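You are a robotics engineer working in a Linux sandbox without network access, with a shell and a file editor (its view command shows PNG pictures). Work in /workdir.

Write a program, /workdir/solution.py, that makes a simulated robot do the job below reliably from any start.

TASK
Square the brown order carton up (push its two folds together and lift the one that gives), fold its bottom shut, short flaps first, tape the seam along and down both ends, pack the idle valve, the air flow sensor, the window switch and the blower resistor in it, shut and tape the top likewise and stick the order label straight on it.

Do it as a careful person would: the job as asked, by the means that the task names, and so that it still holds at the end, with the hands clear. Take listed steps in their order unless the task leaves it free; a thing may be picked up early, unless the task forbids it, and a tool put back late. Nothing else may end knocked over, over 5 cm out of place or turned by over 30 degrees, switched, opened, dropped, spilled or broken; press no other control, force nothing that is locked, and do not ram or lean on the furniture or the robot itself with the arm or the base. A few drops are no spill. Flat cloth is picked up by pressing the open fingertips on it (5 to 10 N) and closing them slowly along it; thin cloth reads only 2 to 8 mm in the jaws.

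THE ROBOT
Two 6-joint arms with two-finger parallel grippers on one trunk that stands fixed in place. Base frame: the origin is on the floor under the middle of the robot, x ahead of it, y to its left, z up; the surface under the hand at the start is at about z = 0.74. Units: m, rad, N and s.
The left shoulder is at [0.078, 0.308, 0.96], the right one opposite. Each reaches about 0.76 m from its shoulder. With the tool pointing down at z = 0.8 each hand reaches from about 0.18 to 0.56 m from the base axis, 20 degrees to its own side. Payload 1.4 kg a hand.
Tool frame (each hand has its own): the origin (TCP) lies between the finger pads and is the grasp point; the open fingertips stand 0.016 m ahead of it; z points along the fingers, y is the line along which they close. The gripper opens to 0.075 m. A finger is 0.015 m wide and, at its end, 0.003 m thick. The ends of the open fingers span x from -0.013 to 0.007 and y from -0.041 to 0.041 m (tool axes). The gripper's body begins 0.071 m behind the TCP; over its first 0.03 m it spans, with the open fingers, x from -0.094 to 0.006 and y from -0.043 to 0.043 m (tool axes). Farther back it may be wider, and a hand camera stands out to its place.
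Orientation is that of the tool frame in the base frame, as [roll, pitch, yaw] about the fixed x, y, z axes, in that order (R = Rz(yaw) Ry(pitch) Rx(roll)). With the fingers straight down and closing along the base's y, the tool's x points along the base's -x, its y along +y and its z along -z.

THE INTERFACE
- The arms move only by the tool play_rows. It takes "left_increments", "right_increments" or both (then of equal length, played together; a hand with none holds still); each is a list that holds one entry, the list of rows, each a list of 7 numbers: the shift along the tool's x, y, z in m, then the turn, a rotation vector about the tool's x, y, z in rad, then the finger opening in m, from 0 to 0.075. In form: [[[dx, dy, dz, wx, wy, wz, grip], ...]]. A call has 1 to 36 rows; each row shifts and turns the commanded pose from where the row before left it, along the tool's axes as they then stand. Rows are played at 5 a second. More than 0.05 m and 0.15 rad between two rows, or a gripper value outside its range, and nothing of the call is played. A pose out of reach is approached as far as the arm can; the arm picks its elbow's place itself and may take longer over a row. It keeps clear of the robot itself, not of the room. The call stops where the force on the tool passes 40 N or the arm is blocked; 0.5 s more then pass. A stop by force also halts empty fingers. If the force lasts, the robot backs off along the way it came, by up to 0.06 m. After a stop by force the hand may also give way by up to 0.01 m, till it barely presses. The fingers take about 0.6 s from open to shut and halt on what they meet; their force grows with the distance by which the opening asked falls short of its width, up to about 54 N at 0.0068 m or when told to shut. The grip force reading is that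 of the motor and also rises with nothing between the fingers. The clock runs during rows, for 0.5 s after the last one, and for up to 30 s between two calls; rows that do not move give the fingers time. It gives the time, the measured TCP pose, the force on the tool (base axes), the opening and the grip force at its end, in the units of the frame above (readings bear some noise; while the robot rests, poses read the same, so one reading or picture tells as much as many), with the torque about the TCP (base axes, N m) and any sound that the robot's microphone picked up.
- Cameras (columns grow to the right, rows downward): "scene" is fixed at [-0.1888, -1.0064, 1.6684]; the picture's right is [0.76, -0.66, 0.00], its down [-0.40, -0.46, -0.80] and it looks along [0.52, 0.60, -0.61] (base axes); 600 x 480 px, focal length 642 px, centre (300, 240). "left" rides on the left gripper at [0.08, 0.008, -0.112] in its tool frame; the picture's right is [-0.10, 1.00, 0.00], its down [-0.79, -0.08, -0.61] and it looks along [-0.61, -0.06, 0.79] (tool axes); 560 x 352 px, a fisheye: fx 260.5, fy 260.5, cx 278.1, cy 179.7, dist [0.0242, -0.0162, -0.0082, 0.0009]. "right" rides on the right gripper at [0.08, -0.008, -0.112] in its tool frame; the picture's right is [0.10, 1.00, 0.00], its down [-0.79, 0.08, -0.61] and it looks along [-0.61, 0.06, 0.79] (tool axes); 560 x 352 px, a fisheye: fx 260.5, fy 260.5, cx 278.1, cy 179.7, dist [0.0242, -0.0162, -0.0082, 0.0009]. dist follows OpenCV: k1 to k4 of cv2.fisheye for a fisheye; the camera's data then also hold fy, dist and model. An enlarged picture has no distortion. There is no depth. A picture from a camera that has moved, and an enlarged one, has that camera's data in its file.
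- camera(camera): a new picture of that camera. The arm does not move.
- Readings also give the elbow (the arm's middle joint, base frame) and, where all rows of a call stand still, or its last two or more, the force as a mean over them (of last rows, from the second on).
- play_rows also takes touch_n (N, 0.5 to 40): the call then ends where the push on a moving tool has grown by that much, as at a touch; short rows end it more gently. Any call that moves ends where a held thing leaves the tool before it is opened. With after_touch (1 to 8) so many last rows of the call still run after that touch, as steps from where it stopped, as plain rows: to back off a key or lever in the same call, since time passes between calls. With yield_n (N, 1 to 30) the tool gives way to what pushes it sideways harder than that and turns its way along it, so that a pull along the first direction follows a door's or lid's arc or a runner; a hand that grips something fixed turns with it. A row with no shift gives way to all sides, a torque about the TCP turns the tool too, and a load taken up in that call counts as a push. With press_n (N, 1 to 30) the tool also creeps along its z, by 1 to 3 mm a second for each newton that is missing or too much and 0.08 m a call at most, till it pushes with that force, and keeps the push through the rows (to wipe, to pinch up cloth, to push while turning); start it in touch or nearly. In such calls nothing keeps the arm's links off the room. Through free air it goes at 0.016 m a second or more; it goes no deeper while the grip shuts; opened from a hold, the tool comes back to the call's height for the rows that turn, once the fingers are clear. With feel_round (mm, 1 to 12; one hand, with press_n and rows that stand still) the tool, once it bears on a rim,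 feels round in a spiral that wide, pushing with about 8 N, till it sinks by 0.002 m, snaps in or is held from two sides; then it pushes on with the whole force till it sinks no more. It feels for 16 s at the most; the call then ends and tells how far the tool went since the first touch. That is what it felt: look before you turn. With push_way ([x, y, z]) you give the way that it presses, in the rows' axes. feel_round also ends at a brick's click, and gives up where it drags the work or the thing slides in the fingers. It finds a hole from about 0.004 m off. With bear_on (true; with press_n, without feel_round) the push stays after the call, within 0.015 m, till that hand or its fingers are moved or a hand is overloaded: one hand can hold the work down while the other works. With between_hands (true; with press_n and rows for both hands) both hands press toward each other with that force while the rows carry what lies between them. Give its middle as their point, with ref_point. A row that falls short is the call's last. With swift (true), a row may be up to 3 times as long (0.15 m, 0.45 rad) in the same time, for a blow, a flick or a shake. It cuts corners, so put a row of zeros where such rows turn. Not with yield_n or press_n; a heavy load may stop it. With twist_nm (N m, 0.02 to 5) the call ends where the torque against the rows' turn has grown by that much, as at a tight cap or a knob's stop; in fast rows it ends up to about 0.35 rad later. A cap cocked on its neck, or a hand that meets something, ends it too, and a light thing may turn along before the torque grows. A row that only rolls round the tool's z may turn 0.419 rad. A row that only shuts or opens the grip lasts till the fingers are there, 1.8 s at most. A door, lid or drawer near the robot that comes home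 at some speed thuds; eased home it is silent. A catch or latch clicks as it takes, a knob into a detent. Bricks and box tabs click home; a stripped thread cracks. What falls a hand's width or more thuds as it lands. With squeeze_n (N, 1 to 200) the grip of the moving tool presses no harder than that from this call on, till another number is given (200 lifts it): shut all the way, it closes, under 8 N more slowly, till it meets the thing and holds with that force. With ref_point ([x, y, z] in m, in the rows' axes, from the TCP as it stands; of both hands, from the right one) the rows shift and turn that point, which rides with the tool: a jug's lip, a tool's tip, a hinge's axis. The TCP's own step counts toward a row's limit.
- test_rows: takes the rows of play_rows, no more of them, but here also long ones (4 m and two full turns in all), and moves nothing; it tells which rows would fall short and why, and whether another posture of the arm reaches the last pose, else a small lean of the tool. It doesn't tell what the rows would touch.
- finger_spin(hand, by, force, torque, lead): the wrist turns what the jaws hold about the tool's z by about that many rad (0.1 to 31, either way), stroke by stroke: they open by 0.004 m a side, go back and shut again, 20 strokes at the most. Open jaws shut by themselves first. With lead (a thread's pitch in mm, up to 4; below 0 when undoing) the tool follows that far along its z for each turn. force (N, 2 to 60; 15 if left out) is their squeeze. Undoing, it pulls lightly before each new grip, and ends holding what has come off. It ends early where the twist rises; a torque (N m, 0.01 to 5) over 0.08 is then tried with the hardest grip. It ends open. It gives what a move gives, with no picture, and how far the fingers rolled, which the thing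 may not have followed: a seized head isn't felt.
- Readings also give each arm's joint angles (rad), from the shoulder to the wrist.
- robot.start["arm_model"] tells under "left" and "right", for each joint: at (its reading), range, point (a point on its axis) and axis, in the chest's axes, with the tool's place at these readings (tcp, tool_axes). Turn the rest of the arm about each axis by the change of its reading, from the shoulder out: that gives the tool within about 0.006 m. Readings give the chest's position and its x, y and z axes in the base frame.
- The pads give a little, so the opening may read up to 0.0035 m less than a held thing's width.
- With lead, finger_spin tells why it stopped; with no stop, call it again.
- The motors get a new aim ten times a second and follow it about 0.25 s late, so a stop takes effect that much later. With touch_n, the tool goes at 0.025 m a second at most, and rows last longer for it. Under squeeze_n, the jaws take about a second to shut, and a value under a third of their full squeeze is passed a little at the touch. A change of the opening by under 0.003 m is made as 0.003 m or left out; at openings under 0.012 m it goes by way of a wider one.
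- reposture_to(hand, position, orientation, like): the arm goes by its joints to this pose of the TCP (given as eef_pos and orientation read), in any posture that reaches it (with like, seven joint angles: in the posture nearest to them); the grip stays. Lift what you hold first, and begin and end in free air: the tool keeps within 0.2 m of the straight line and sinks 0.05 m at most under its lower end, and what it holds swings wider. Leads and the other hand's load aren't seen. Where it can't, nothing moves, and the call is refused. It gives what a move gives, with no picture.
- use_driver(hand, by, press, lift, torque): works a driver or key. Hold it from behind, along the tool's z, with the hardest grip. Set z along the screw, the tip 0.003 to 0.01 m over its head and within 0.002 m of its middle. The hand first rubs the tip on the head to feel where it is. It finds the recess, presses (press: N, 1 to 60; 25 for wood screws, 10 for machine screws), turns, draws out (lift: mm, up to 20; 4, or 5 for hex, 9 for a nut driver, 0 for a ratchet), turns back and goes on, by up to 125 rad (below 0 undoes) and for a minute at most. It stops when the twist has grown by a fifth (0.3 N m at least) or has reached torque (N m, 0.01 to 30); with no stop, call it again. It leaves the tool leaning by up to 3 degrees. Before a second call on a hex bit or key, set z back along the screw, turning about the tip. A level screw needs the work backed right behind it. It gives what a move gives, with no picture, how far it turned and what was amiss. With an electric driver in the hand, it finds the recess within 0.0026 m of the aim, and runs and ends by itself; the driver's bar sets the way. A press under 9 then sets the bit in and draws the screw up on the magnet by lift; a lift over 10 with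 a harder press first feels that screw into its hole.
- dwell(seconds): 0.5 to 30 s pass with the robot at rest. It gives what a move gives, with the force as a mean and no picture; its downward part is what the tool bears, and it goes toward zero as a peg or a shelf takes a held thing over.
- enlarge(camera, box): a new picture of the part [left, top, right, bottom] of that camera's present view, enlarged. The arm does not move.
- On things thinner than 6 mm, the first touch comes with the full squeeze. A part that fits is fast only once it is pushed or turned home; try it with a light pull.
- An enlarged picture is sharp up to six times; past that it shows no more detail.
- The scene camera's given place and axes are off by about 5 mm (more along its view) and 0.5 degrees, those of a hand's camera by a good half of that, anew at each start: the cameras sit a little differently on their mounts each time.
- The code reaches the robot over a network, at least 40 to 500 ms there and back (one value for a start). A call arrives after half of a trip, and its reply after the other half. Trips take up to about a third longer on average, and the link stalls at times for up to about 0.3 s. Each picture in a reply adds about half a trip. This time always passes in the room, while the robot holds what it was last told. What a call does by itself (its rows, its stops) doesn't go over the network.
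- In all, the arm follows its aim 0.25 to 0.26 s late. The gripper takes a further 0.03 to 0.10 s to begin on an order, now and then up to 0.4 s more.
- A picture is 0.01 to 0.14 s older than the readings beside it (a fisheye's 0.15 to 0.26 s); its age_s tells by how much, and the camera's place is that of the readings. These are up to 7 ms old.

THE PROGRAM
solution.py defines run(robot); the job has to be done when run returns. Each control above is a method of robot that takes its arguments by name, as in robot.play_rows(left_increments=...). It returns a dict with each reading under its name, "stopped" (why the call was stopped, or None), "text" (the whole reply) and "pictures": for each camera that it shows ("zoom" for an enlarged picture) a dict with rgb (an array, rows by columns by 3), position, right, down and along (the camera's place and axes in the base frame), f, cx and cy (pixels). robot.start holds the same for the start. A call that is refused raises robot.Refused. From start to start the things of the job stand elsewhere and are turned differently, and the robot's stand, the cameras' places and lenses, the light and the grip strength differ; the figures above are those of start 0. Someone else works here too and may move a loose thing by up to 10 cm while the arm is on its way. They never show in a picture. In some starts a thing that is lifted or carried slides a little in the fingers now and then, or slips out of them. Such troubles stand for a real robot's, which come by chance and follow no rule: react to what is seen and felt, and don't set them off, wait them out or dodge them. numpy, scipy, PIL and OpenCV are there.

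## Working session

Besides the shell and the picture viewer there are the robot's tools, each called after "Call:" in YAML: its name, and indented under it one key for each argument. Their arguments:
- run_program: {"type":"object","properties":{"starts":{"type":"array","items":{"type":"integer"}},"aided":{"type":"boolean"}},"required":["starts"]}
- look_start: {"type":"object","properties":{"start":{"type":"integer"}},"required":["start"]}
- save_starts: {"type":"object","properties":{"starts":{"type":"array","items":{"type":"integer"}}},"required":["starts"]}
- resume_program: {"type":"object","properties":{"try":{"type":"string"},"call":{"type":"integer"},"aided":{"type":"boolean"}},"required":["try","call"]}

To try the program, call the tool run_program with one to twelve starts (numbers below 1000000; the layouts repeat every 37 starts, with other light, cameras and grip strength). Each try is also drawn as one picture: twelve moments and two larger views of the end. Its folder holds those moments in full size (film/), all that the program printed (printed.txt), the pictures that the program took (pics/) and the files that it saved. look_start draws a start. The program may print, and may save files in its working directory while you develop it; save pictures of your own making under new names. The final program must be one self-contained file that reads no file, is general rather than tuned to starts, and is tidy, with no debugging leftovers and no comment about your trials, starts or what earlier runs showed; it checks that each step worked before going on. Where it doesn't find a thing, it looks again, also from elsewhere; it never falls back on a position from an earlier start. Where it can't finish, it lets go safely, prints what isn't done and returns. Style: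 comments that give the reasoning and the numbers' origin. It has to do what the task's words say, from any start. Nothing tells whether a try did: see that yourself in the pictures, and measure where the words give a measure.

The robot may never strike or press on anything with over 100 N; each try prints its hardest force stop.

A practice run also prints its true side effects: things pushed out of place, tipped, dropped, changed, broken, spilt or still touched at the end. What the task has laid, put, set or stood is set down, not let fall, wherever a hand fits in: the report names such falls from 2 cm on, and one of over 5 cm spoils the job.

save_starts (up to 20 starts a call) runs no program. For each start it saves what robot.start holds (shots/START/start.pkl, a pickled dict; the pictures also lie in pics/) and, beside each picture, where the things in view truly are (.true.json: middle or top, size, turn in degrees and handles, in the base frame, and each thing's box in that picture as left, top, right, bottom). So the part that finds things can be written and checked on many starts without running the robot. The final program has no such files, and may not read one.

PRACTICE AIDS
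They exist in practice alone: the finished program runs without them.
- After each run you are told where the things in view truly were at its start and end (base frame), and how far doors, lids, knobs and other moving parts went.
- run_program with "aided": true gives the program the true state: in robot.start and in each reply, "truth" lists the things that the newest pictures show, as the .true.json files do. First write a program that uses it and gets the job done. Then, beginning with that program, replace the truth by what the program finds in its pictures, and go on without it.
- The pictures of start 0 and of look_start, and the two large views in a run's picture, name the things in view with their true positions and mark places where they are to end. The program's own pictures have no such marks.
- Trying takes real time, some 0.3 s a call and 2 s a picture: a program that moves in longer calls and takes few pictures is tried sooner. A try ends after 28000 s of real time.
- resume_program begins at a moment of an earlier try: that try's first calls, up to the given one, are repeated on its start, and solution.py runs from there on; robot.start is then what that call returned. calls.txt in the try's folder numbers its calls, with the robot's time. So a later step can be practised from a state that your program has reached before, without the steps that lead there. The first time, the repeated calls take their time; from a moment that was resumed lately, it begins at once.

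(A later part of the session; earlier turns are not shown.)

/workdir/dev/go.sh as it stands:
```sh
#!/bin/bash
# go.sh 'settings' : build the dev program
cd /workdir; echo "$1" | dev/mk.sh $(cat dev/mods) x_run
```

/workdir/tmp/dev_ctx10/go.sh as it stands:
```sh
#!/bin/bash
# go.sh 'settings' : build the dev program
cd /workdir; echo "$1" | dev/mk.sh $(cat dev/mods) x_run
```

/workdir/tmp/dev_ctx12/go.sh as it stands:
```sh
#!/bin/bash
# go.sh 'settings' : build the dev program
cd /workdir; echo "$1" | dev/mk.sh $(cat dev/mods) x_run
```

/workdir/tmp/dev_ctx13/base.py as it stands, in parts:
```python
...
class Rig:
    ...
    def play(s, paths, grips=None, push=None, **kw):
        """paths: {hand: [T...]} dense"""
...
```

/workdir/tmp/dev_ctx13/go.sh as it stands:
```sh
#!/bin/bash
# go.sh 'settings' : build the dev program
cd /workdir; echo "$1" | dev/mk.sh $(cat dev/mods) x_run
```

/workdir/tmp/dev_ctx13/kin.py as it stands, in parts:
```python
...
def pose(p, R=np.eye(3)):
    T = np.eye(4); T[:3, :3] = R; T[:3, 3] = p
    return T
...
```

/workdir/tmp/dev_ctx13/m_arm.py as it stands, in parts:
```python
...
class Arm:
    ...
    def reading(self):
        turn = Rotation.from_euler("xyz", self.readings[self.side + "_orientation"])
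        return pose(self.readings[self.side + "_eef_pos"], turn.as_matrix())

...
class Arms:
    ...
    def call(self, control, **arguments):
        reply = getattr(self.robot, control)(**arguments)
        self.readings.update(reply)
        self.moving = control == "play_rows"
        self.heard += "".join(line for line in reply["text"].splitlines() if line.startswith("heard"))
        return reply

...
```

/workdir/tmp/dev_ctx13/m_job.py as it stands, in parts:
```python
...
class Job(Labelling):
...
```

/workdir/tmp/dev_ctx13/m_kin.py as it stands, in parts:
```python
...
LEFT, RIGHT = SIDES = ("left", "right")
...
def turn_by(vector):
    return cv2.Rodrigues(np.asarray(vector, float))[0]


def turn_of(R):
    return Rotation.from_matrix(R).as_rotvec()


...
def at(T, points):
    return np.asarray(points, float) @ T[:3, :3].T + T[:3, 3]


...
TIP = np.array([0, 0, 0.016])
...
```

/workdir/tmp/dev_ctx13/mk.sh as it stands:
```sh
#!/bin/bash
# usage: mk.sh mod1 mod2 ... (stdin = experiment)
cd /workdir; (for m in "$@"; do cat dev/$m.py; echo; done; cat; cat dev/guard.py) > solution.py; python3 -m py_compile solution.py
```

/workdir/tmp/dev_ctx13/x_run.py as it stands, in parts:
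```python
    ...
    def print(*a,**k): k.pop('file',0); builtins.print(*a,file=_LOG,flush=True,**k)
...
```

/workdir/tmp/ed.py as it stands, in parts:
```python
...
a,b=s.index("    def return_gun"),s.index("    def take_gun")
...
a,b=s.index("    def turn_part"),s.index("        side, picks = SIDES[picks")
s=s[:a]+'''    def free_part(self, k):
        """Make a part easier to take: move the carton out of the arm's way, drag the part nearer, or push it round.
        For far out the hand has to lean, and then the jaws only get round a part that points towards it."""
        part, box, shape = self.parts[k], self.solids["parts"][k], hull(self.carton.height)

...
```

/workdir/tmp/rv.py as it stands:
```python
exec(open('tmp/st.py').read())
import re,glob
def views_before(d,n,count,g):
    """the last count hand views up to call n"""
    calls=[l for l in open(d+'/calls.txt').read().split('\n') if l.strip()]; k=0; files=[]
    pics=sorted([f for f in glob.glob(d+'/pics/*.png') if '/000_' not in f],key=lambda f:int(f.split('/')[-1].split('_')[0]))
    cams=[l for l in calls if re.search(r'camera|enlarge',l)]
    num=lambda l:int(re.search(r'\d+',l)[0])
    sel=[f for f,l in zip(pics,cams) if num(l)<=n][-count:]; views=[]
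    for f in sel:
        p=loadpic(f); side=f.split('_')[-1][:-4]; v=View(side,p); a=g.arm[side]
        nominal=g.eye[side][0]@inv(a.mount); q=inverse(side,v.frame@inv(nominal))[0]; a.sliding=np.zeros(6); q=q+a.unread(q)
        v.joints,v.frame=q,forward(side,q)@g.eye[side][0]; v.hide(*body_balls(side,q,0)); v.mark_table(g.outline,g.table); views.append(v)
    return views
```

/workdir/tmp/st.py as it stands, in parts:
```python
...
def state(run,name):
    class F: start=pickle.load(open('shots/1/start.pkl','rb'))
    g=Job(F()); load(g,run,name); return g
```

View /workdir/tmp/a.png

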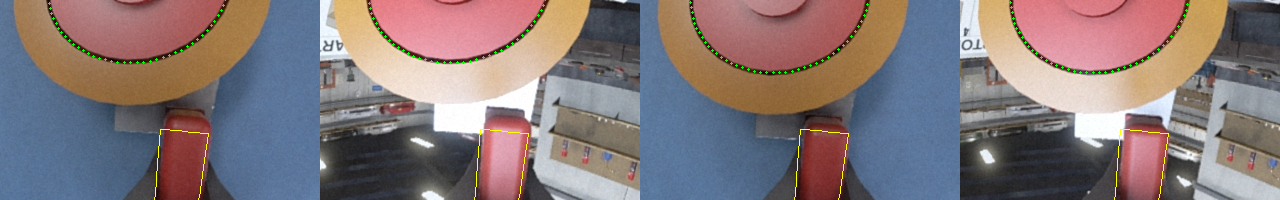

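```bash
cd /workdir && cat > tmp/g3.py <<'E'
exec(open('tmp/rv.py').read())
d='runs/088_start66'
for st in ('s5','ready0','ready0_262','ready0_341','ready0_420','ready0_583','ready0_652','ready0_728','ready0_831'):
    g=state(d[5:],st)
    print(st,*[np.degrees(g.arm[s].trim).round(1) for s in SIDES],*[np.degrees(g.arm[s].q-g.arm[s].joints).round(1) for s in SIDES])
E
python3 tmp/g3.py
cat > tmp/e4.py <<'E'
def run(robot):
    g=Job(robot); a=g.arm[RIGHT]
    def err(t): builtins.print(t,[((g.arm[s].tip-at(g.arm[s].aim,TIP))*1000).round().tolist() for s in SIDES],[np.degrees(g.arm[s].q-g.arm[s].joints).round(1).tolist() for s in SIDES])
    Q=np.radians([-35,-15,85,75,0,0]); P=np.radians([-5,-15,85,75,0,0])
    def home(t):
        g.play({RIGHT:np.linspace(a.q,Q+.05,20),LEFT:np.linspace(g.arm[LEFT].q,P+.05,20)}); g.play({RIGHT:[Q]*4,LEFT:[P]*4}); err(t)
    def raw(rows,**o):
        for r in rows: a.sent=a.sent@pose(r[:3],turn_by(r[3:6]))
        r=g.call('play_rows',right_increments=[[[float(x) for x in r] for r in rows]],**o); builtins.print([l[:210] for l in r['text'].split('\n') if 'reach' in l or 'stopped' in l])
        builtins.print('  sent-reading',((a.sent[:3,3]-a.reading[:3,3])*1000).round(),np.degrees(turn_of(a.reading[:3,:3].T@a.sent[:3,:3])).round(1))
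    home('first')
    raw([[0,0,0,0,-.1,0,0]]*4+[[0,0,0,0,.1,0,0]]*4); home('passing pitch-, kept')
    raw([[0,0,0,0,.1,0,0]]*4+[[0,0,0,0,-.1,0,0]]*4); home('passing pitch+, kept')
    raw([[0,0,0,0,.1,0,0]]*4); home('ending pitch+, kept')
    raw([[0,0,0,0,-.1,0,0]]*4); home('ending pitch-, kept')
    g.play({RIGHT:np.linspace(a.q,np.radians([-35,30,45,45,0,0]),20)})
    raw([[*(a.sent[:3,:3].T@[.012,-.008,.012]),0,0,0,0]]*4); home('stretch, kept')
E
dev/go.sh "$(cat tmp/e4.py)"
```

```text
s5 [-0.2  0.  -0.5 -0.6  0.   0.1] [-0.1 -0.2 -0.6  0.4  0.3  0.2] [ 0.   0.4  0.2  0.6 -0.1 -0.2] [ 0.2 -1.5  3.  -2.8  0.2  0.9]
ready0 [-0.2  0.  -0.5 -0.6  0.   0.1] [ 0.1 -0.7  0.8 -0.3  0.9 -0.5] [-0.5  0.7 -0.3  0.5 -0.6 -0.6] [-0.1 -0.2 -0.  -0.5 -1.3  0.9]
ready0_262 [-0.   0.4 -2.2  1.3  0.  -0.3] [ 0.1 -1.6  1.6 -1.2  0.7 -0.1] [-1.4  0.3  1.9 -1.5 -0.3 -0.7] [-0.   0.3  0.   0.3 -0.7 -0.3]
ready0_341 [ 0.1  0.4 -1.3  0.2 -0.3  0.1] [ 0.2 -2.6  3.3 -2.5  0.9  0.3] [ 0.  -0.2  1.4 -0.6  0.   0. ] [-0.   1.8 -2.8  2.1 -1.  -0.2]
ready0_420 [ 0.1  0.8 -2.5  0.9 -0.1 -0.3] [ 0.3 -1.5  1.9 -1.2  0.8  0.5] [-1.1 -0.2  2.4 -1.3  0.6 -0.6] [-0.3  0.7 -1.2  1.  -0.9 -0.4]
ready0_583 [-0.1  1.2 -2.5  0.5 -0.  -0.3] [-0.2 -2.   2.5 -1.6 -0.2  0. ] [-0.7 -0.2  1.3 -0.4  0.6  0.3] [-0.1  0.2 -0.2  0.3 -0.1 -0. ]
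ready0_652 [-0.2  0.1 -0.9  0.3 -0.  -0.3] [-0.1 -2.3  2.4 -0.9  0.   0.2] [-0.1  0.5  0.8 -0.4  0.4  0.3] [ 0.1  0.3  0.5 -0.7  0.3 -1. ]
ready0_728 [ 0.4  0.8 -2.3  0.7 -0.4  0.3] [ 0.1 -1.6  2.1 -0.9  0.4 -0.1] [-1.2 -0.4  1.2 -0.9  0.6 -0.9] [  0.4   4.1 -13.4   9.6  -0.6   0.4]
ready0_831 [ 0.4  1.3 -2.2  0.4 -0.1 -0.3] [-0.5 -1.1  3.4 -0.3 -0.8 -1. ] [-37.4  29.6 -50.7  37.3  46.2  -8.2] [ 0.2 -0.2 -0.3 -1.5  0.4  1.2]
```

Call:
run_program:
  starts: [66]
  aided: true

```text
start 66: the program ran to its end; ended at 52 s after 18 calls; force stops 0; side effects: none; picture: runs/089_start66/film.png
truly, at the start (base frame, m): brown order carton middle [0.499, -0.179, 0.734], turned -76.0 degrees; idle valve middle [0.757, -0.128, 0.75], turned 103.0 degrees; brown order carton inside top [0.456, -0.189, 0.821], turned -76.0 degrees; air flow sensor middle [0.597, 0.058, 0.745], turned 2.0 degrees; window switch middle [0.475, 0.014, 0.748], turned -21.0 degrees; blower resistor middle [0.468, 0.131, 0.747], turned -107.0 degrees; order label middle [0.759, 0.041, 0.808], turned -128.0 degrees; brown order carton left bottom flap middle [0.404, -0.165, 0.741], turned to 0.0 degrees (shut 90.0, open 0.0); brown order carton front bottom flap middle [0.408, -0.201, 0.734], turned to 0.0 degrees (shut 90.0, open 0.0); brown order carton left wall middle [0.491, -0.144, 0.741], turned to 2.0 degrees (shut 90.0, open 0.0); brown order carton back bottom flap middle [0.448, -0.366, 0.744], turned to 0.0 degrees (shut 90.0, open 0.0); brown order carton left top flap middle [0.578, -0.123, 0.741], turned to 0.0 degrees (shut 90.0, open 0.0); brown order carton back wall middle [0.539, -0.344, 0.744], turned to 178.0 degrees (shut 90.0, open 0.0);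 brown order carton front top flap middle [0.59, -0.157, 0.734], turned to 0.0 degrees (shut 90.0, open 0.0); brown order carton back top flap middle [0.63, -0.322, 0.744], turned to 0.0 degrees (shut 90.0, open 0.0)
truly, at the end (base frame, m): brown order carton middle [0.499, -0.179, 0.734], turned -76.0 degrees; idle valve middle [0.757, -0.128, 0.75], turned 103.0 degrees; brown order carton inside top [0.456, -0.189, 0.821], turned -76.0 degrees; air flow sensor middle [0.597, 0.058, 0.745], turned 2.0 degrees; window switch middle [0.475, 0.014, 0.748], turned -21.0 degrees; blower resistor middle [0.468, 0.131, 0.747], turned -107.0 degrees; order label middle [0.759, 0.041, 0.808], turned -128.0 degrees; brown order carton back bottom flap middle [0.448, -0.366, 0.744], turned to 0.0 degrees (shut 90.0, open 0.0); brown order carton right bottom flap middle [0.46, -0.399, 0.737], turned to -0.0 degrees (shut 90.0, open 0.0)
truly, parts that move: brown order carton left bottom flap turns from 90 (shut) to 0 (open) degrees: 0 at the start, 0 to 0 on the way, 0 at the end; brown order carton front bottom flap turns from 90 (shut) to 0 (open) degrees: 0 at the start, 0 to 0 on the way, 0 at the end; brown order carton left wall turns from 90 (shut) to 0 (open) degrees: 2 at the start, 2 to 2 on the way, 2 at the end; brown order carton back bottom flap turns from 90 (shut) to 0 (open) degrees: 0 at the start, 0 to 0 on the way, 0 at the end; brown order carton left top flap turns from 90 (shut) to 0 (open) degrees: 0 at the start, 0 to 0 on the way, 0 at the end; brown order carton back wall turns from 90 (shut) to 0 (open) degrees: 178 at the start, 178 to 178 on the way, 178 at the end; brown order carton front top flap turns from 90 (shut) to 0 (open) degrees: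 0 at the start, 0 to 0 on the way, 0 at the end; brown order carton back top flap turns from 90 (shut) to 0 (open) degrees: 0 at the start, 0 to 0 on the way, 0 at the end
first [[-4.0, -4.0, 3.0], [-2.0, -1.0, 5.0]] [[1.1, 0.7, 0.1, -0.5, -0.6, 0.9], [0.3, 0.1, 0.9, -0.6, -0.1, 0.4]]
[]
  sent-reading [-8.  2. -0.] [ 0.5  2.1 -0.1]
passing pitch-, kept [[-3.0, -1.0, 2.0], [-0.0, -1.0, 3.0]] [[0.3, 0.8, -0.2, -0.1, -0.0, -0.0], [-0.0, 0.2, 0.4, -0.0, 0.2, 0.1]]
['right hand out of reach, approached as far as the arm can: row 3 (row 3: joint 4 at its end (1 is at the shoulder); short by 0.001 m and 0.105 rad)']
  sent-reading [-4. -0.  3.] [  0.6 -10.8  -0.1]
passing pitch+, kept [[2.0, 1.0, -4.0], [-5.0, 5.0, -3.0]] [[-0.0, -0.9, 0.1, -0.2, -0.3, 0.0], [0.0, 0.2, -0.2, -1.4, -0.3, -0.0]]
['right hand out of reach, approached as far as the arm can: row 3 (row 3: joint 4 at its end (1 is at the shoulder); short by 0.001 m and 0.105 rad)']
  sent-reading [4. 1. 8.] [-0.6 10.5 -0.1]
ending pitch+, kept [[-2.0, 1.0, -3.0], [-5.0, 2.0, -3.0]] [[-0.1, -0.1, -0.1, -0.6, 0.2, -0.5], [0.5, 12.0, -14.0, 12.7, -0.4, -0.0]]
[]
  sent-reading [ 9. -9. 11.] [ 0.5  7.7 -1. ]
ending pitch-, kept [[-2.0, 1.0, -3.0], [-4.0, 4.0, -1.0]] [[-0.1, -0.1, -0.4, -0.4, -0.1, -0.3], [-0.1, 12.1, -13.7, 12.3, -0.1, -0.4]]
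['right hand out of reach, approached as far as the arm can: row 3 (row 3: the arm is stretched; short by 0.019 m and 0.0 rad)']
  sent-reading [ 37. -29. -28.] [ 0.7 11.  -0.9]
stretch, kept [[-3.0, 3.0, -3.0], [-28.0, 17.0, -32.0]] [[-0.3, -0.1, -0.3, -0.7, -0.1, -0.6], [0.8, 20.2, -24.8, 15.1, -0.4, 0.2]]
```

```bash
cd /workdir && wc -l dev/m_*.py && cat dev/m_arm.py
```

```text
   183 dev/m_arm.py
    72 dev/m_body.py
   163 dev/m_carry.py
    58 dev/m_carton.py
   150 dev/m_erect.py
   116 dev/m_eyes.py
   220 dev/m_find.py
   138 dev/m_fold.py
    35 dev/m_job.py
   178 dev/m_kin.py
   149 dev/m_label.py
   179 dev/m_pack.py
   213 dev/m_plan.py
   132 dev/m_shove.py
   305 dev/m_tape.py
    43 dev/m_things.py
   139 dev/m_view.py
  2473 total

# ------------------------------------------------------------------ moving the soft arms
# Each joint is a spring with dry friction. Both figures come from the lag of the
# joint readings behind the command, set against the force and torque readings.

STIFFNESS = np.array([76, 76, 76, 9.6, 9.4, 10])
# Beyond the motors, unseen by the readings, a joint has some play and sags for each metre of the
# hand's lever. These two come from matching the hand cameras' pictures over many postures.
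PLAY = np.radians([0.16, 0.03, 0, 0, 0.09, 0.09])
SAG, HAND_BALANCE = np.radians([0, 1.0, 1.2, 3.2, 6.0, 0]), np.array([-0.04, 0, -0.13])


def friction_lag(q):
    return np.radians([0.38, max(0.3, 1.0 + 0.9 * np.sin(q[1])), 1.05, 0.9, 0.8, 0.67])


class Arm:
    """Where one arm is meant to be, and the command that gets it there."""

    def __init__(self, side, readings):
        self.side, self.readings = side, readings
        self.offset = np.zeros(6)             # how far each joint truly lies from its reading
        self.mount = pose()                   # and the camera from its given place
        self.sliding = np.zeros(6)            # the way each joint last went, -1 to 1
        self.q, self.sent = self.joints, self.reading
        self.trim = np.zeros(6)               # what the spring model leaves unexplained
        self.push, self.grip = np.zeros(3), float(np.clip(self.gap, 0, OPEN))
        self.empty()

    def empty(self):
        self.held, self.taken_at = 0.0, None  # the width of what it holds, and the pose in which it took that
        self.load = np.zeros((0, 4))          # balls (x, y, z, radius) round it
        self.weight, self.weight_at, self.push_at = 0.0, TIP, TIP

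    @property
    def reading(self):
        turn = Rotation.from_euler("xyz", self.readings[self.side + "_orientation"])
        return pose(self.readings[self.side + "_eef_pos"], turn.as_matrix())

    def unread(self, q):
        return self.offset - PLAY * self.sliding - SAG * lever(self.side, q, HAND_BALANCE)[:, 2]

    @property
    def joints(self):
        q = inverse(self.side, self.reading)[0]
        return q + self.unread(q)

    @property
    def tool(self):
        return forward(self.side, self.joints)

    @property
    def tip(self):
        return at(self.tool, TIP)

    @property
    def aim(self):
        return forward(self.side, self.q)

    @property
    def gap(self):
        return self.readings[self.side + "_finger_gap"]

    @property
    def holding(self):
        return 0 < self.held < 3 * self.gap

    def command(self, q, push):
        """The pose to send so that friction, load and push leave the joints at q."""
        self.sliding = np.clip(self.sliding + (q - self.q) / np.radians(0.25), -1, 1)
        self.q, self.push = q, push
        torque = lever(self.side, q, self.push_at) @ push + lever(self.side, q, self.weight_at) @ (self.weight * Z)
        ahead = q - self.unread(q) + friction_lag(q) * self.sliding + self.trim + torque / STIFFNESS
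        return forward(self.side, np.clip(ahead, LOW + [0, 0, 0.3, 0.005, 0.005, 0.005], HIGH - 0.005))


class Arms:
    """Plays joint paths and straight lines on one arm or both."""

    def __init__(self, robot):
        self.robot = robot
        self.readings = dict(robot.start)
        self.arm = {side: Arm(side, self.readings) for side in SIDES}
        self.moving, self.heard = False, ""

    def call(self, control, **arguments):
        reply = getattr(self.robot, control)(**arguments)
        self.readings.update(reply)
        self.moving = control == "play_rows"
        self.heard += "".join(line for line in reply["text"].splitlines() if line.startswith("heard"))
        return reply

    def play(self, paths, push=None, grip=None, **options):
        """paths: joint angles by side, one per row. push: the force to exert at the end, or one per row.
        grip: the opening, or the first and last one. Tells whether all of it was within reach."""
        count = max(len(path) for path in paths.values())
        targets, openings = {}, {}
        for side, path in paths.items():
            arm = self.arm[side]
            openings[side] = np.linspace(*np.broadcast_to((grip or {}).get(side, arm.grip), 2), count + 1)[1:]
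            arm.grip = float(openings[side][-1])
            forces = np.asarray((push or {}).get(side, arm.push), float)
            if forces.ndim == 1:
                forces = np.linspace(arm.push, forces, count + 1)[1:]
            path = list(path) + [path[-1]] * (count - len(path))
            targets[side] = [arm.command(q, force) for q, force in zip(path, forces)]
        rows = {side: [] for side in paths}
        for k in range(count):
            # A row may span 0.05 m and 0.15 rad at most.
            steps = [np.divide(apart(self.arm[side].sent, targets[side][k]), (0.048, 0.145)) for side in paths]
            pieces = int(1 + np.max(steps))
            for side in paths:
                arm = self.arm[side]
                begin = arm.sent
                for piece in range(1, pieces + 1):
                    T = between(begin, targets[side][k], piece / pieces)
                    step, arm.sent = inv(arm.sent) @ T, T
                    rows[side].append([float(v) for v in (*step[:3, 3], *turn_of(step[:3, :3]), openings[side][k])])
        for first in range(0, max(map(len, rows.values())), 36):
            part = {side + "_increments": [rows[side][first:first + 36]] for side in paths}
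            reply = self.call("play_rows", **part, **options)
            if reply["stopped"] or "out of reach" in reply["text"]:
                # After a stop the robot takes its present pose as the command.
                for side in paths:
                    arm = self.arm[side]
                    arm.q, arm.sent, arm.sliding, arm.push = arm.joints, arm.reading, np.zeros(6), np.zeros(3)
                if reply["stopped"]:
                    raise Missed(reply["stopped"])
                return False
        if any(self.arm[side].held and not self.arm[side].holding for side in paths):
            raise Missed("a thing has slipped out of the jaws")
        return True

    def line(self, ways, pace=0.025, rest=0, **options):
        """Straight lines through the poses given by side, at pace metres a row."""
        ways = {side: way if isinstance(way, list) else [way] for side, way in ways.items()}
        paths = {side: [] for side in ways}
        now = {side: self.arm[side].aim for side in ways}
        for k in range(max(map(len, ways.values()))):
            goal = {side: way[min(k, len(way) - 1)] for side, way in ways.items()}
            count = int(1 + np.max([np.divide(apart(now[side], goal[side]), (pace, 4 * pace)) for side in ways]))
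            for side in ways:
                for i in range(1, count + 1):
                    q, room = inverse(side, between(now[side], goal[side], i / count))
                    if room < -0.1:
                        raise Missed("the %s arm cannot reach" % side)
                    paths[side].append(np.clip(q, LOW, HIGH))
            now = goal
        return self.play({side: path + path[-1:] * rest for side, path in paths.items()}, **options)

    def stay(self, sides, rows=2, **options):
        return self.play({side: [self.arm[side].q] * rows for side in sides}, **options)

    def set_grip(self, side, opening, rows=4, **options):
        return self.stay([side], rows, grip={side: opening}, **options)

    def grasp(self, side, widths, squeeze):
        """Shut the jaws on a thing whose width lies between these two."""
        arm = self.arm[side]
        self.set_grip(side, 0, 7, squeeze_n=squeeze)
        if not widths[0] < arm.gap < widths[1]:
            self.set_grip(side, OPEN)
            raise Missed("the jaws have not got the thing")
        arm.held, arm.taken_at = arm.gap, arm.aim

    def settle(self, *sides, within=0.0015):
        """In free air: trim the command until the joints read what they should."""
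        for _ in range(3):
            off = [side for side in sides if np.linalg.norm(
                at(self.arm[side].tool, self.arm[side].push_at) - at(self.arm[side].aim, self.arm[side].push_at)) > within]
            if not off:
                return
            for side in off:
                arm = self.arm[side]
                short = arm.q - arm.joints
                wrong = np.abs(short) > np.radians(0.12)
                onward = wrong & (short * arm.sliding > 0.8 * np.abs(short))
                arm.trim = np.clip(arm.trim + short * np.where(onward, 1.0, 0.5 * wrong), -0.06, 0.06)
                arm.sliding = np.where(wrong, np.sign(short), arm.sliding)
            self.stay(off)

    def wait(self, seconds):
        self.call("dwell", seconds=seconds)
```

```bash
cd /workdir && cat dev/m_tape.py
```

```text
# ------------------------------------------------------------------ taping

ROLLING = 7.0                                 # N; the tape takes from about 4 N on
RIPS = 14                                     # one for each 0.025 of tape that takes: two on each end and ten along the seam


def gun_grip(slant, rolled=False, along=-0.052):
    """The tool in the gun's frame: on the handle, slant degrees to it, and if rolled with the camera towards the nose."""
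    return pose((along, HANDLE_Y, -0.003), frame_zy(rot(Y, slant) @ X, -Y if rolled else Y))


def gun_at(along, height, lean):
    """The gun in the carton's frame, its roller over the seam, its handle leaning towards the near end."""
    R = frame_zx(-Y, rot(Y, -lean) @ -Z)
    return held_at((along, 0, height), R, ROLLER)


# Where the roller goes, as place along the seam, height over it and the handle's lean: up the far end,
# along the seam and down the near end. There the handle has to lean over, or the roll would meet the carton.
OFF_WALL, OFF_TOP = LONG / 2 + CARD + ROLLER_RADIUS, CARD / 2 + ROLLER_RADIUS
UP = [(OFF_WALL, -0.037, 0), (OFF_WALL, -0.01, 5)]
ALONG = [(0.112, OFF_TOP, 15), (0.04, OFF_TOP, 20), (-0.02, OFF_TOP, 24), (-0.07, OFF_TOP, 32), (-0.109, OFF_TOP, 40)]
DOWN = [(-OFF_WALL, -0.014, 52), (-OFF_WALL, -0.034, 52)]
OUTERMOST = [(0.165, -0.037, 0), (0.138, 0.025, 12), (-0.15, 0.022, 52), (-0.137, -0.06, 52), (-0.142, -0.06, 27), (-0.17, -0.04, 32)]
CUT = (42, 36, 31, 27, 23)                    # as the handle is raised, the blade meets the tape at about 36 degrees
TAPING_GRIP = gun_grip(75, True)
PLAIN_GRIPS = np.array([gun_grip(slant, False, along) for along in (-0.052, -0.085, -0.12) for slant in (75, 90, 60, 45, 32)])


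def gun_load(grip):
    return np.c_[at(inv(grip), GUN_BALLS[:, :3]), GUN_BALLS[:, 3]]


class Taping(Carrying):

    def taping_costs(self, frames):
        """How hard the taping is with the carton in each frame. The left arm has to pass the gun on the
        seam's left, so the seam points about at its shoulder, and the right arm must not come round the far end."""
        left, right = (np.linalg.inv(frames) @ (*FOOT[side], 1) for side in SIDES)
        costs = over(length(left[:, :2]) - 0.62, 0.06) + over(-left[:, 1], 0.07) + over(right[:, 0] + 0.1, 0.04)
        poses = frames[costs < 30, None] @ [gun_at(*station) @ TAPING_GRIP for station in UP + ALONG[::4] + DOWN + OUTERMOST]
        costs[costs < 30] += self.strain(RIGHT, poses, self.boxes("carton", "gun"), opening=0.022, alone=True, load=gun_load(TAPING_GRIP)[2:])[1].max(1)
        return np.minimum(costs, 30) + over(0.07 - self.room_round(frames, hull(self.carton.height)), 0.035)

    def working_costs(self, frames):
        """The same, if the carton drifts as it does while its flaps are folded: by some 0.02 and 6 degrees."""
        return np.mean([self.taping_costs(frames @ standing(0, y, yaw, 0)) for y, yaw in product((-0.015, 0.015), (-4, 8))], 0)

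    def workplace(self):
        """Where the carton stands best, and the cost there."""
        places = self.places(range(-80, 1, 5))[0]
        places = places[np.argsort(self.taping_costs(places))[:300]]
        costs = self.working_costs(places) + 2 * remoteness(places, self.carton.frame)
        note(self, RIGHT, [places[costs.argmin()] @ gun_at(*UP[0]) @ TAPING_GRIP], [costs.min()])
        return places[costs.argmin()], costs.min()

    def to_workplace(self, costs_of):
        for attempt in range(9):
            now = costs_of(self.carton.frame[None])[0] if self.carton.frame[2, 2] > 0.5 else np.inf
            print('  work cost %.1f' % now)
            if now < 1.2:
                return
            goal, best = self.workplace()
            if now < 1.2 * best + 0.8 + 0.3 * attempt:
                return
            self.move_towards(goal)
        raise Failed("the carton cannot be brought within reach")

    def fold_flaps(self):
        """Once one long flap is down, it holds both short ones."""
        for attempt in range(6):
            if self.carton.folded[RIGHT] >= 45:
                if self.fold_long_flap(LEFT):
                    return
                continue
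            self.to_workplace(self.working_costs)
            for edge in ENDS:
                self.stroke_flap(edge)
                self.find_carton(**{edge: 60 if self.carton.folded[edge] == 0 else 80})
            self.squeeze_crease(FAR, 160, 4 + 5 * attempt)
            self.find_carton(far=90)
            self.to_workplace(self.working_costs)
            save(self, 'short%d' % self.packed)
            if self.fold_long_flap(RIGHT):
                self.carton.folded[NEAR] = 85
        raise Failed("the long flaps do not fold")

    def look_for_gun(self):
        self.solids["gun"], views = gun_boxes(self.gun), []
        points = np.vstack(corners_of(self.solids["gun"]))
        self.make_room(RIGHT)
        for again in range(5):
            views.append(self.look_at(RIGHT, points, 0.3 + 0.05 * again, again))
            with suppress(Failed):
                if again:
                    return self.find_gun(views[-2:])
        raise Failed("the tape gun is not in sight")

    def grip_costs(self, places, grips):
        """For the gun lying in each place, how hard each grip is."""
        poses = (places[:, None] @ grips).reshape(-1, 4, 4)
        costs = [self.strain(RIGHT, pose(z * Z) @ poses, self.boxes("gun"), touching=6, opening=0.06, alone=True)[1] for z in (0, 0.05)]
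        return np.maximum(*costs).reshape(len(places), -1) + 0.07 * np.arange(len(grips))

    def shift_gun(self, place):
        costs = self.grip_costs(np.array([self.gun, place]), PLAIN_GRIPS).max(0)
        note(self, RIGHT, [self.gun @ PLAIN_GRIPS[costs.argmin()]], [costs.min()])
        self.take_gun(PLAIN_GRIPS[costs.argmin()])
        self.lay_gun(place)
        self.look_for_gun()

    def shifting_costs(self, places):
        """How hard it is to lay the gun in each place, with a grip that also suits it where it lies."""
        taking = self.grip_costs(self.gun[None], PLAIN_GRIPS)[0]
        best = np.argsort(taking)[:3]
        return np.maximum(self.grip_costs(places, PLAIN_GRIPS[best]), taking[best]).min(1)

    def lay_gun_ready(self):
        """For taping the hand has to hold the gun the other way round, which the wrist seldom allows where it lies.
        So it is first laid down turned, well clear of the carton. If its handle is out of reach, it is dragged nearer."""
        for _ in range(3):
            if self.shifting_costs(self.gun[None])[0] > 3.5:
                self.gun = self.draw_in(self.gun, self.solids["gun"], GUN_TOP, 14, lambda places: self.grip_costs(places, PLAIN_GRIPS).min(1))
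                self.look_for_gun()
        places = all_standing(np.arange(0.27, 0.6, 0.03), np.arange(-0.78, -0.35, 0.03), range(0, 101, 10), self.gun[2, 3])
        corners = at_each(places, np.vstack(corners_of(gun_boxes(pose()))))
        room = {name: np.min([box.distance(corners).min(1) for box in boxes], 0) for name, boxes in self.solids.items() if boxes and name != "gun"}
        costs = (self.grip_costs(places, TAPING_GRIP[None])[:, 0] + self.shifting_costs(places) + 2 * remoteness(places, self.gun)
                 + over(0.02 - within(self.outline, corners).min(1), 0.03) + over(0.17 - room["carton"], 0.06)
                 + over(0.05 - np.min([*room.values()], 0), 0.02))
        note(self, RIGHT, [places[costs.argmin()] @ TAPING_GRIP], [costs.min()])
        self.shift_gun(places[costs.argmin()])

    def clear_gun(self):
        """It is picked up early if it cramps the hand that lifts the fold."""
        if self.plan_opening(self.flat)[3] > 1.3 and min(box.distance(at(self.flat, FOLDS[1])) for box in self.solids["gun"]) < 0.12:
            self.look_for_gun()
            self.lay_gun_ready()

    def return_gun(self):
        """It is laid as near to its old place as the arm reaches, and dragged the rest of the way."""
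        inward = unit((FOOT[RIGHT] - self.gun_home[:3, 3]) * (1, 1, 0))
        places = pose(np.arange(0, 0.12, 0.015)[:, None] * inward) @ self.gun_home
        self.look_for_gun()
        for attempt in range(5):
            distance, turn = apart(self.gun, self.gun_home)
            if distance < 0.02 + 0.005 * attempt and turn < 0.15 + 0.07 * attempt:
                return
            k = (self.shifting_costs(places) + 40 * remoteness(places, self.gun_home)).argmin()
            if k > 1 and distance < 0.015 * k + 0.02 and turn < 0.2:
                self.drag({RIGHT: np.linspace(at(self.gun, GUN_TOP), at(self.gun_home, GUN_TOP), 3)}, 14, self.boxes("gun"))
                self.gun = self.gun_home
                self.look_for_gun()
            else:
                self.shift_gun(places[k])
        print("The tape gun is not quite back in its place.")

    def take_gun(self, grip):
        arm, T = self.arm[RIGHT], self.gun @ grip
        self.go(RIGHT, pose(0.05 * Z) @ T, 0.06)
        handle = Patch(self.look(RIGHT), "red", T[:3, 3], 0.15).under([at(self.gun, GUN_SHAPE[1])])
        print('  handle %.2f' % agreement(handle), np.abs(handle).sum())
        if agreement(handle) < -0.1:
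            raise Missed("the tape gun has been moved")
        self.line({RIGHT: T}, pace=0.012)
        self.settle(RIGHT)
        self.grasp(RIGHT, (0.018, 0.026), 200)
        DRY or cv2.imwrite('hand%04d.png' % NCALL[0], cam(self, RIGHT)['rgb'][..., ::-1])
        self.gun_hold, into_tool = grip, inv(grip)
        arm.weight, arm.weight_at, arm.push_at = GUN_WEIGHT, at(into_tool, GUN_BALANCE), at(into_tool, ROLLER)
        arm.load = gun_load(grip)
        del self.solids["gun"]
        self.line({RIGHT: pose(0.03 * Z) @ T}, pace=0.012)
        gun_error(self)

    def lay_gun(self, place):
        self.make_room(RIGHT)
        self.set_down(RIGHT, [pose(z * Z) @ place @ self.gun_hold for z in (0.045, 0)])
        self.expect_gun(place)

    def rolling(self, station):
        return self.carton.frame @ gun_at(*station) @ TAPING_GRIP

    def holding_pose(self, options, opening, lift, stations, *also):
        boxes = self.boxes("carton") + self.carton.boxes(**SHUT)
        taken = swept(RIGHT, [*map(self.rolling, stations)], gun_load(TAPING_GRIP))
        return self.beside(LEFT, options, lift, boxes, opening, np.vstack([taken, *also]))

    def hold_flaps(self):
        """The long flaps spring back to 45 degrees. The right hand strokes them shut, and the left takes over, with a finger on each."""
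        angles, opening = (30, 50, 70, 88), 0.055
        way = self.plan_stroke(RIGHT, LEFT, angles, True, 0.04)[0]
        along, skew, lean, turned = grid((-0.075, -0.06, -0.045), range(-20, 21, 10), range(-30, 61, 5), (1, -1)).T
        (ahead, across), lean = arm_plane(np.radians(skew)), np.radians(lean)[:, None]
        R = frame_zy(np.sin(lean) * ahead - np.cos(lean) * Z, turned[:, None] * across)
        T = self.holding_pose(self.carton.frame @ held_at(along[:, None] * X + CARD / 2 * Z, R), opening, FLAP, UP + ALONG[:2], swept(RIGHT, way))
        note(self, RIGHT, way, [0])
        self.go_both({LEFT: pose((FLAP + 0.01) * Z) @ T, RIGHT: pose(0.03 * Z) @ way[0]})
        self.settle(LEFT)
        if self.stroke(RIGHT, LEFT, angles, way) < len(way):
            raise Missed("the long flaps do not shut")
        self.line({LEFT: pose(0.02 * Z) @ T}, pace=0.015, grip={LEFT: opening})
        self.line({LEFT: T}, pace=0.006)
        self.stay([LEFT], 5, push={LEFT: -18 * Z})
        trace(self, LEFT, 'hold')
        self.line({RIGHT: pose(0.05 * Z) @ way[-1]}, pace=0.008, push={RIGHT: 0 * Z})
        trace(self, LEFT, 'alone')
        self.find_carton(**SHUT)

    def hold_beside(self):
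        """The shut left hand on the left flap, near its wall."""
        spots = at(self.carton.frame, grid((-0.06, -0.02, 0.02), (0.055, 0.068), [CARD / 2]))
        options = np.concatenate([held_at(spot, attitudes(LEFT, spot, range(10, 61, 5), rolls=range(-90, 91, 30))) for spot in spots])
        T = self.holding_pose(options, 0, 0.025, ALONG[1:] + DOWN + [(-0.14, -0.06, 27)])
        self.line({LEFT: pose(0.03 * Z) @ self.arm[LEFT].aim}, pace=0.006, push={LEFT: 0 * Z})
        self.go(LEFT, pose(0.025 * Z) @ T, 0)
        self.line({LEFT: T}, pace=0.006)
        self.stay([LEFT], 5, push={LEFT: -16 * Z})

    def roller(self):
        """Where it is, in the carton's frame."""
        return at(inv(self.carton.frame) @ self.arm[RIGHT].tool, self.arm[RIGHT].push_at)

    def press_roller(self, station, push):
        self.line({RIGHT: self.rolling(station)}, pace=0.005)
        self.stay([RIGHT], 4, push={RIGHT: self.carton.frame[:3, :3] @ push})
        gun_error(self)

    def roll(self, *stations):
        """The drag bends the wrist aside, by about 0.006 for each newton. So the hand pushes back towards the seam."""
        for station in stations:
            back = np.clip(-self.roller()[1] / 0.006, -2, 2) * self.carton.frame[:3, 1]
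            self.line({RIGHT: self.rolling(station)}, pace=0.005, push={RIGHT: self.arm[RIGHT].push + back})
            gun_error(self)

    def swing(self, *stations):
        """Round a corner through the air, for the roller would jump off the edge."""
        self.line({RIGHT: self.rolling(stations[0])}, pace=0.003, push={RIGHT: 0 * Z})
        self.line({RIGHT: [*map(self.rolling, stations[1:])]}, pace=0.008)

    def check_strip(self, rips):
        if self.heard.count("rip") < rips or "snap" in self.heard:
            self.line({RIGHT: pose(0.06 * Z) @ self.arm[RIGHT].aim}, pace=0.005, push={RIGHT: 0 * Z})
            raise Missed("the tape has not taken")

    def lay_strip(self):
        """The tape rips off its roll as it takes, and snaps when it is cut. Tells whether one whole strip was heard."""
        self.go(RIGHT, self.rolling((0.165, *UP[0][1:])))
        self.settle(RIGHT)
        DRY or cv2.imwrite('hand%04d.png' % NCALL[0], cam(self, RIGHT)['rgb'][..., ::-1])
        self.heard = ""
        self.press_roller(UP[0], -6 * X)
        self.roll(UP[1])
        # The touch tells where the ends are; the joints give unseen by 0.005 under this push.
        self.carton.frame = self.carton.frame @ pose(np.clip(self.roller()[0] - OFF_WALL + 0.006, -0.015, 0.025) * X)
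        self.swing((0.14, 0, 8), (0.138, 0.025, 12), (0.112, 0.028, 15))
        self.press_roller(ALONG[0], -ROLLING * Z)
        self.roll(ALONG[1])
        self.check_strip(3)
        self.hold_beside()
        self.roll(*ALONG[2:])
        self.check_strip(9)
        self.swing((-0.12, 0.025, 42), (-0.145, 0.022, 52), (-0.15, -0.014, 52))
        wanted = max(self.heard.count("rip") + 2, RIPS)
        self.press_roller(DOWN[0], 6 * X)
        self.roll(DOWN[1])
        depth = DOWN[-1][1]
        for _ in range(7):
            if self.heard.count("rip") < wanted and "snap" not in self.heard:
                depth -= 0.006
                self.line({RIGHT: self.rolling((-OFF_WALL, depth, 52))}, rest=1)
        gun_error(self)
        for k, lean in enumerate(CUT):
            self.line({RIGHT: self.rolling((-OFF_WALL - 0.0015 * k, depth - 0.003 * (k + 1), lean))}, pace=0.006, rest=1)
            gun_error(self)
            if self.heard.endswith("snap"):
                break
        self.swing((-0.155, depth - 0.01, 32), (-0.17, -0.04, 32))
        self.line({LEFT: pose(0.04 * Z) @ self.arm[LEFT].aim}, pace=0.006, push={LEFT: 0 * Z})
        return max(strip.count("rip") for strip in self.heard.split("snap")) >= RIPS

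    def tape_seam(self):
        """The tape only takes within half its width of the seam. After two failures the gun is also aimed a little aside."""
        for aside in (0, 0, 0.007, -0.007) * 3:
            self.to_workplace(self.taping_costs)
            self.look_for_gun()
            if self.grip_costs(self.gun[None], TAPING_GRIP[None])[0, 0] > 1.5:
                self.lay_gun_ready()
            whole = False; save(self, 'ready%d' % self.packed)
            try:
                self.hold_flaps()
                self.carton.frame = self.carton.frame @ pose(aside * Y)
                self.take_gun(TAPING_GRIP)
                whole = self.lay_strip()
                self.lay_gun(self.gun)
            except Missed as trouble:
                print('MISSED', trouble)
                self.let_go()
                self.look_for_gun()
            sprung = Carton(self.carton.frame, self.carton.height, self.carton.shear, {**SHUT, LEFT: 45, RIGHT: 45})
            if self.find_carton([sprung], **SHUT) > 0.3 and self.carton.folded == SHUT and whole:
                self.taped, self.carton.shear = True, 0
                return
        raise Failed("the tape does not take")
```

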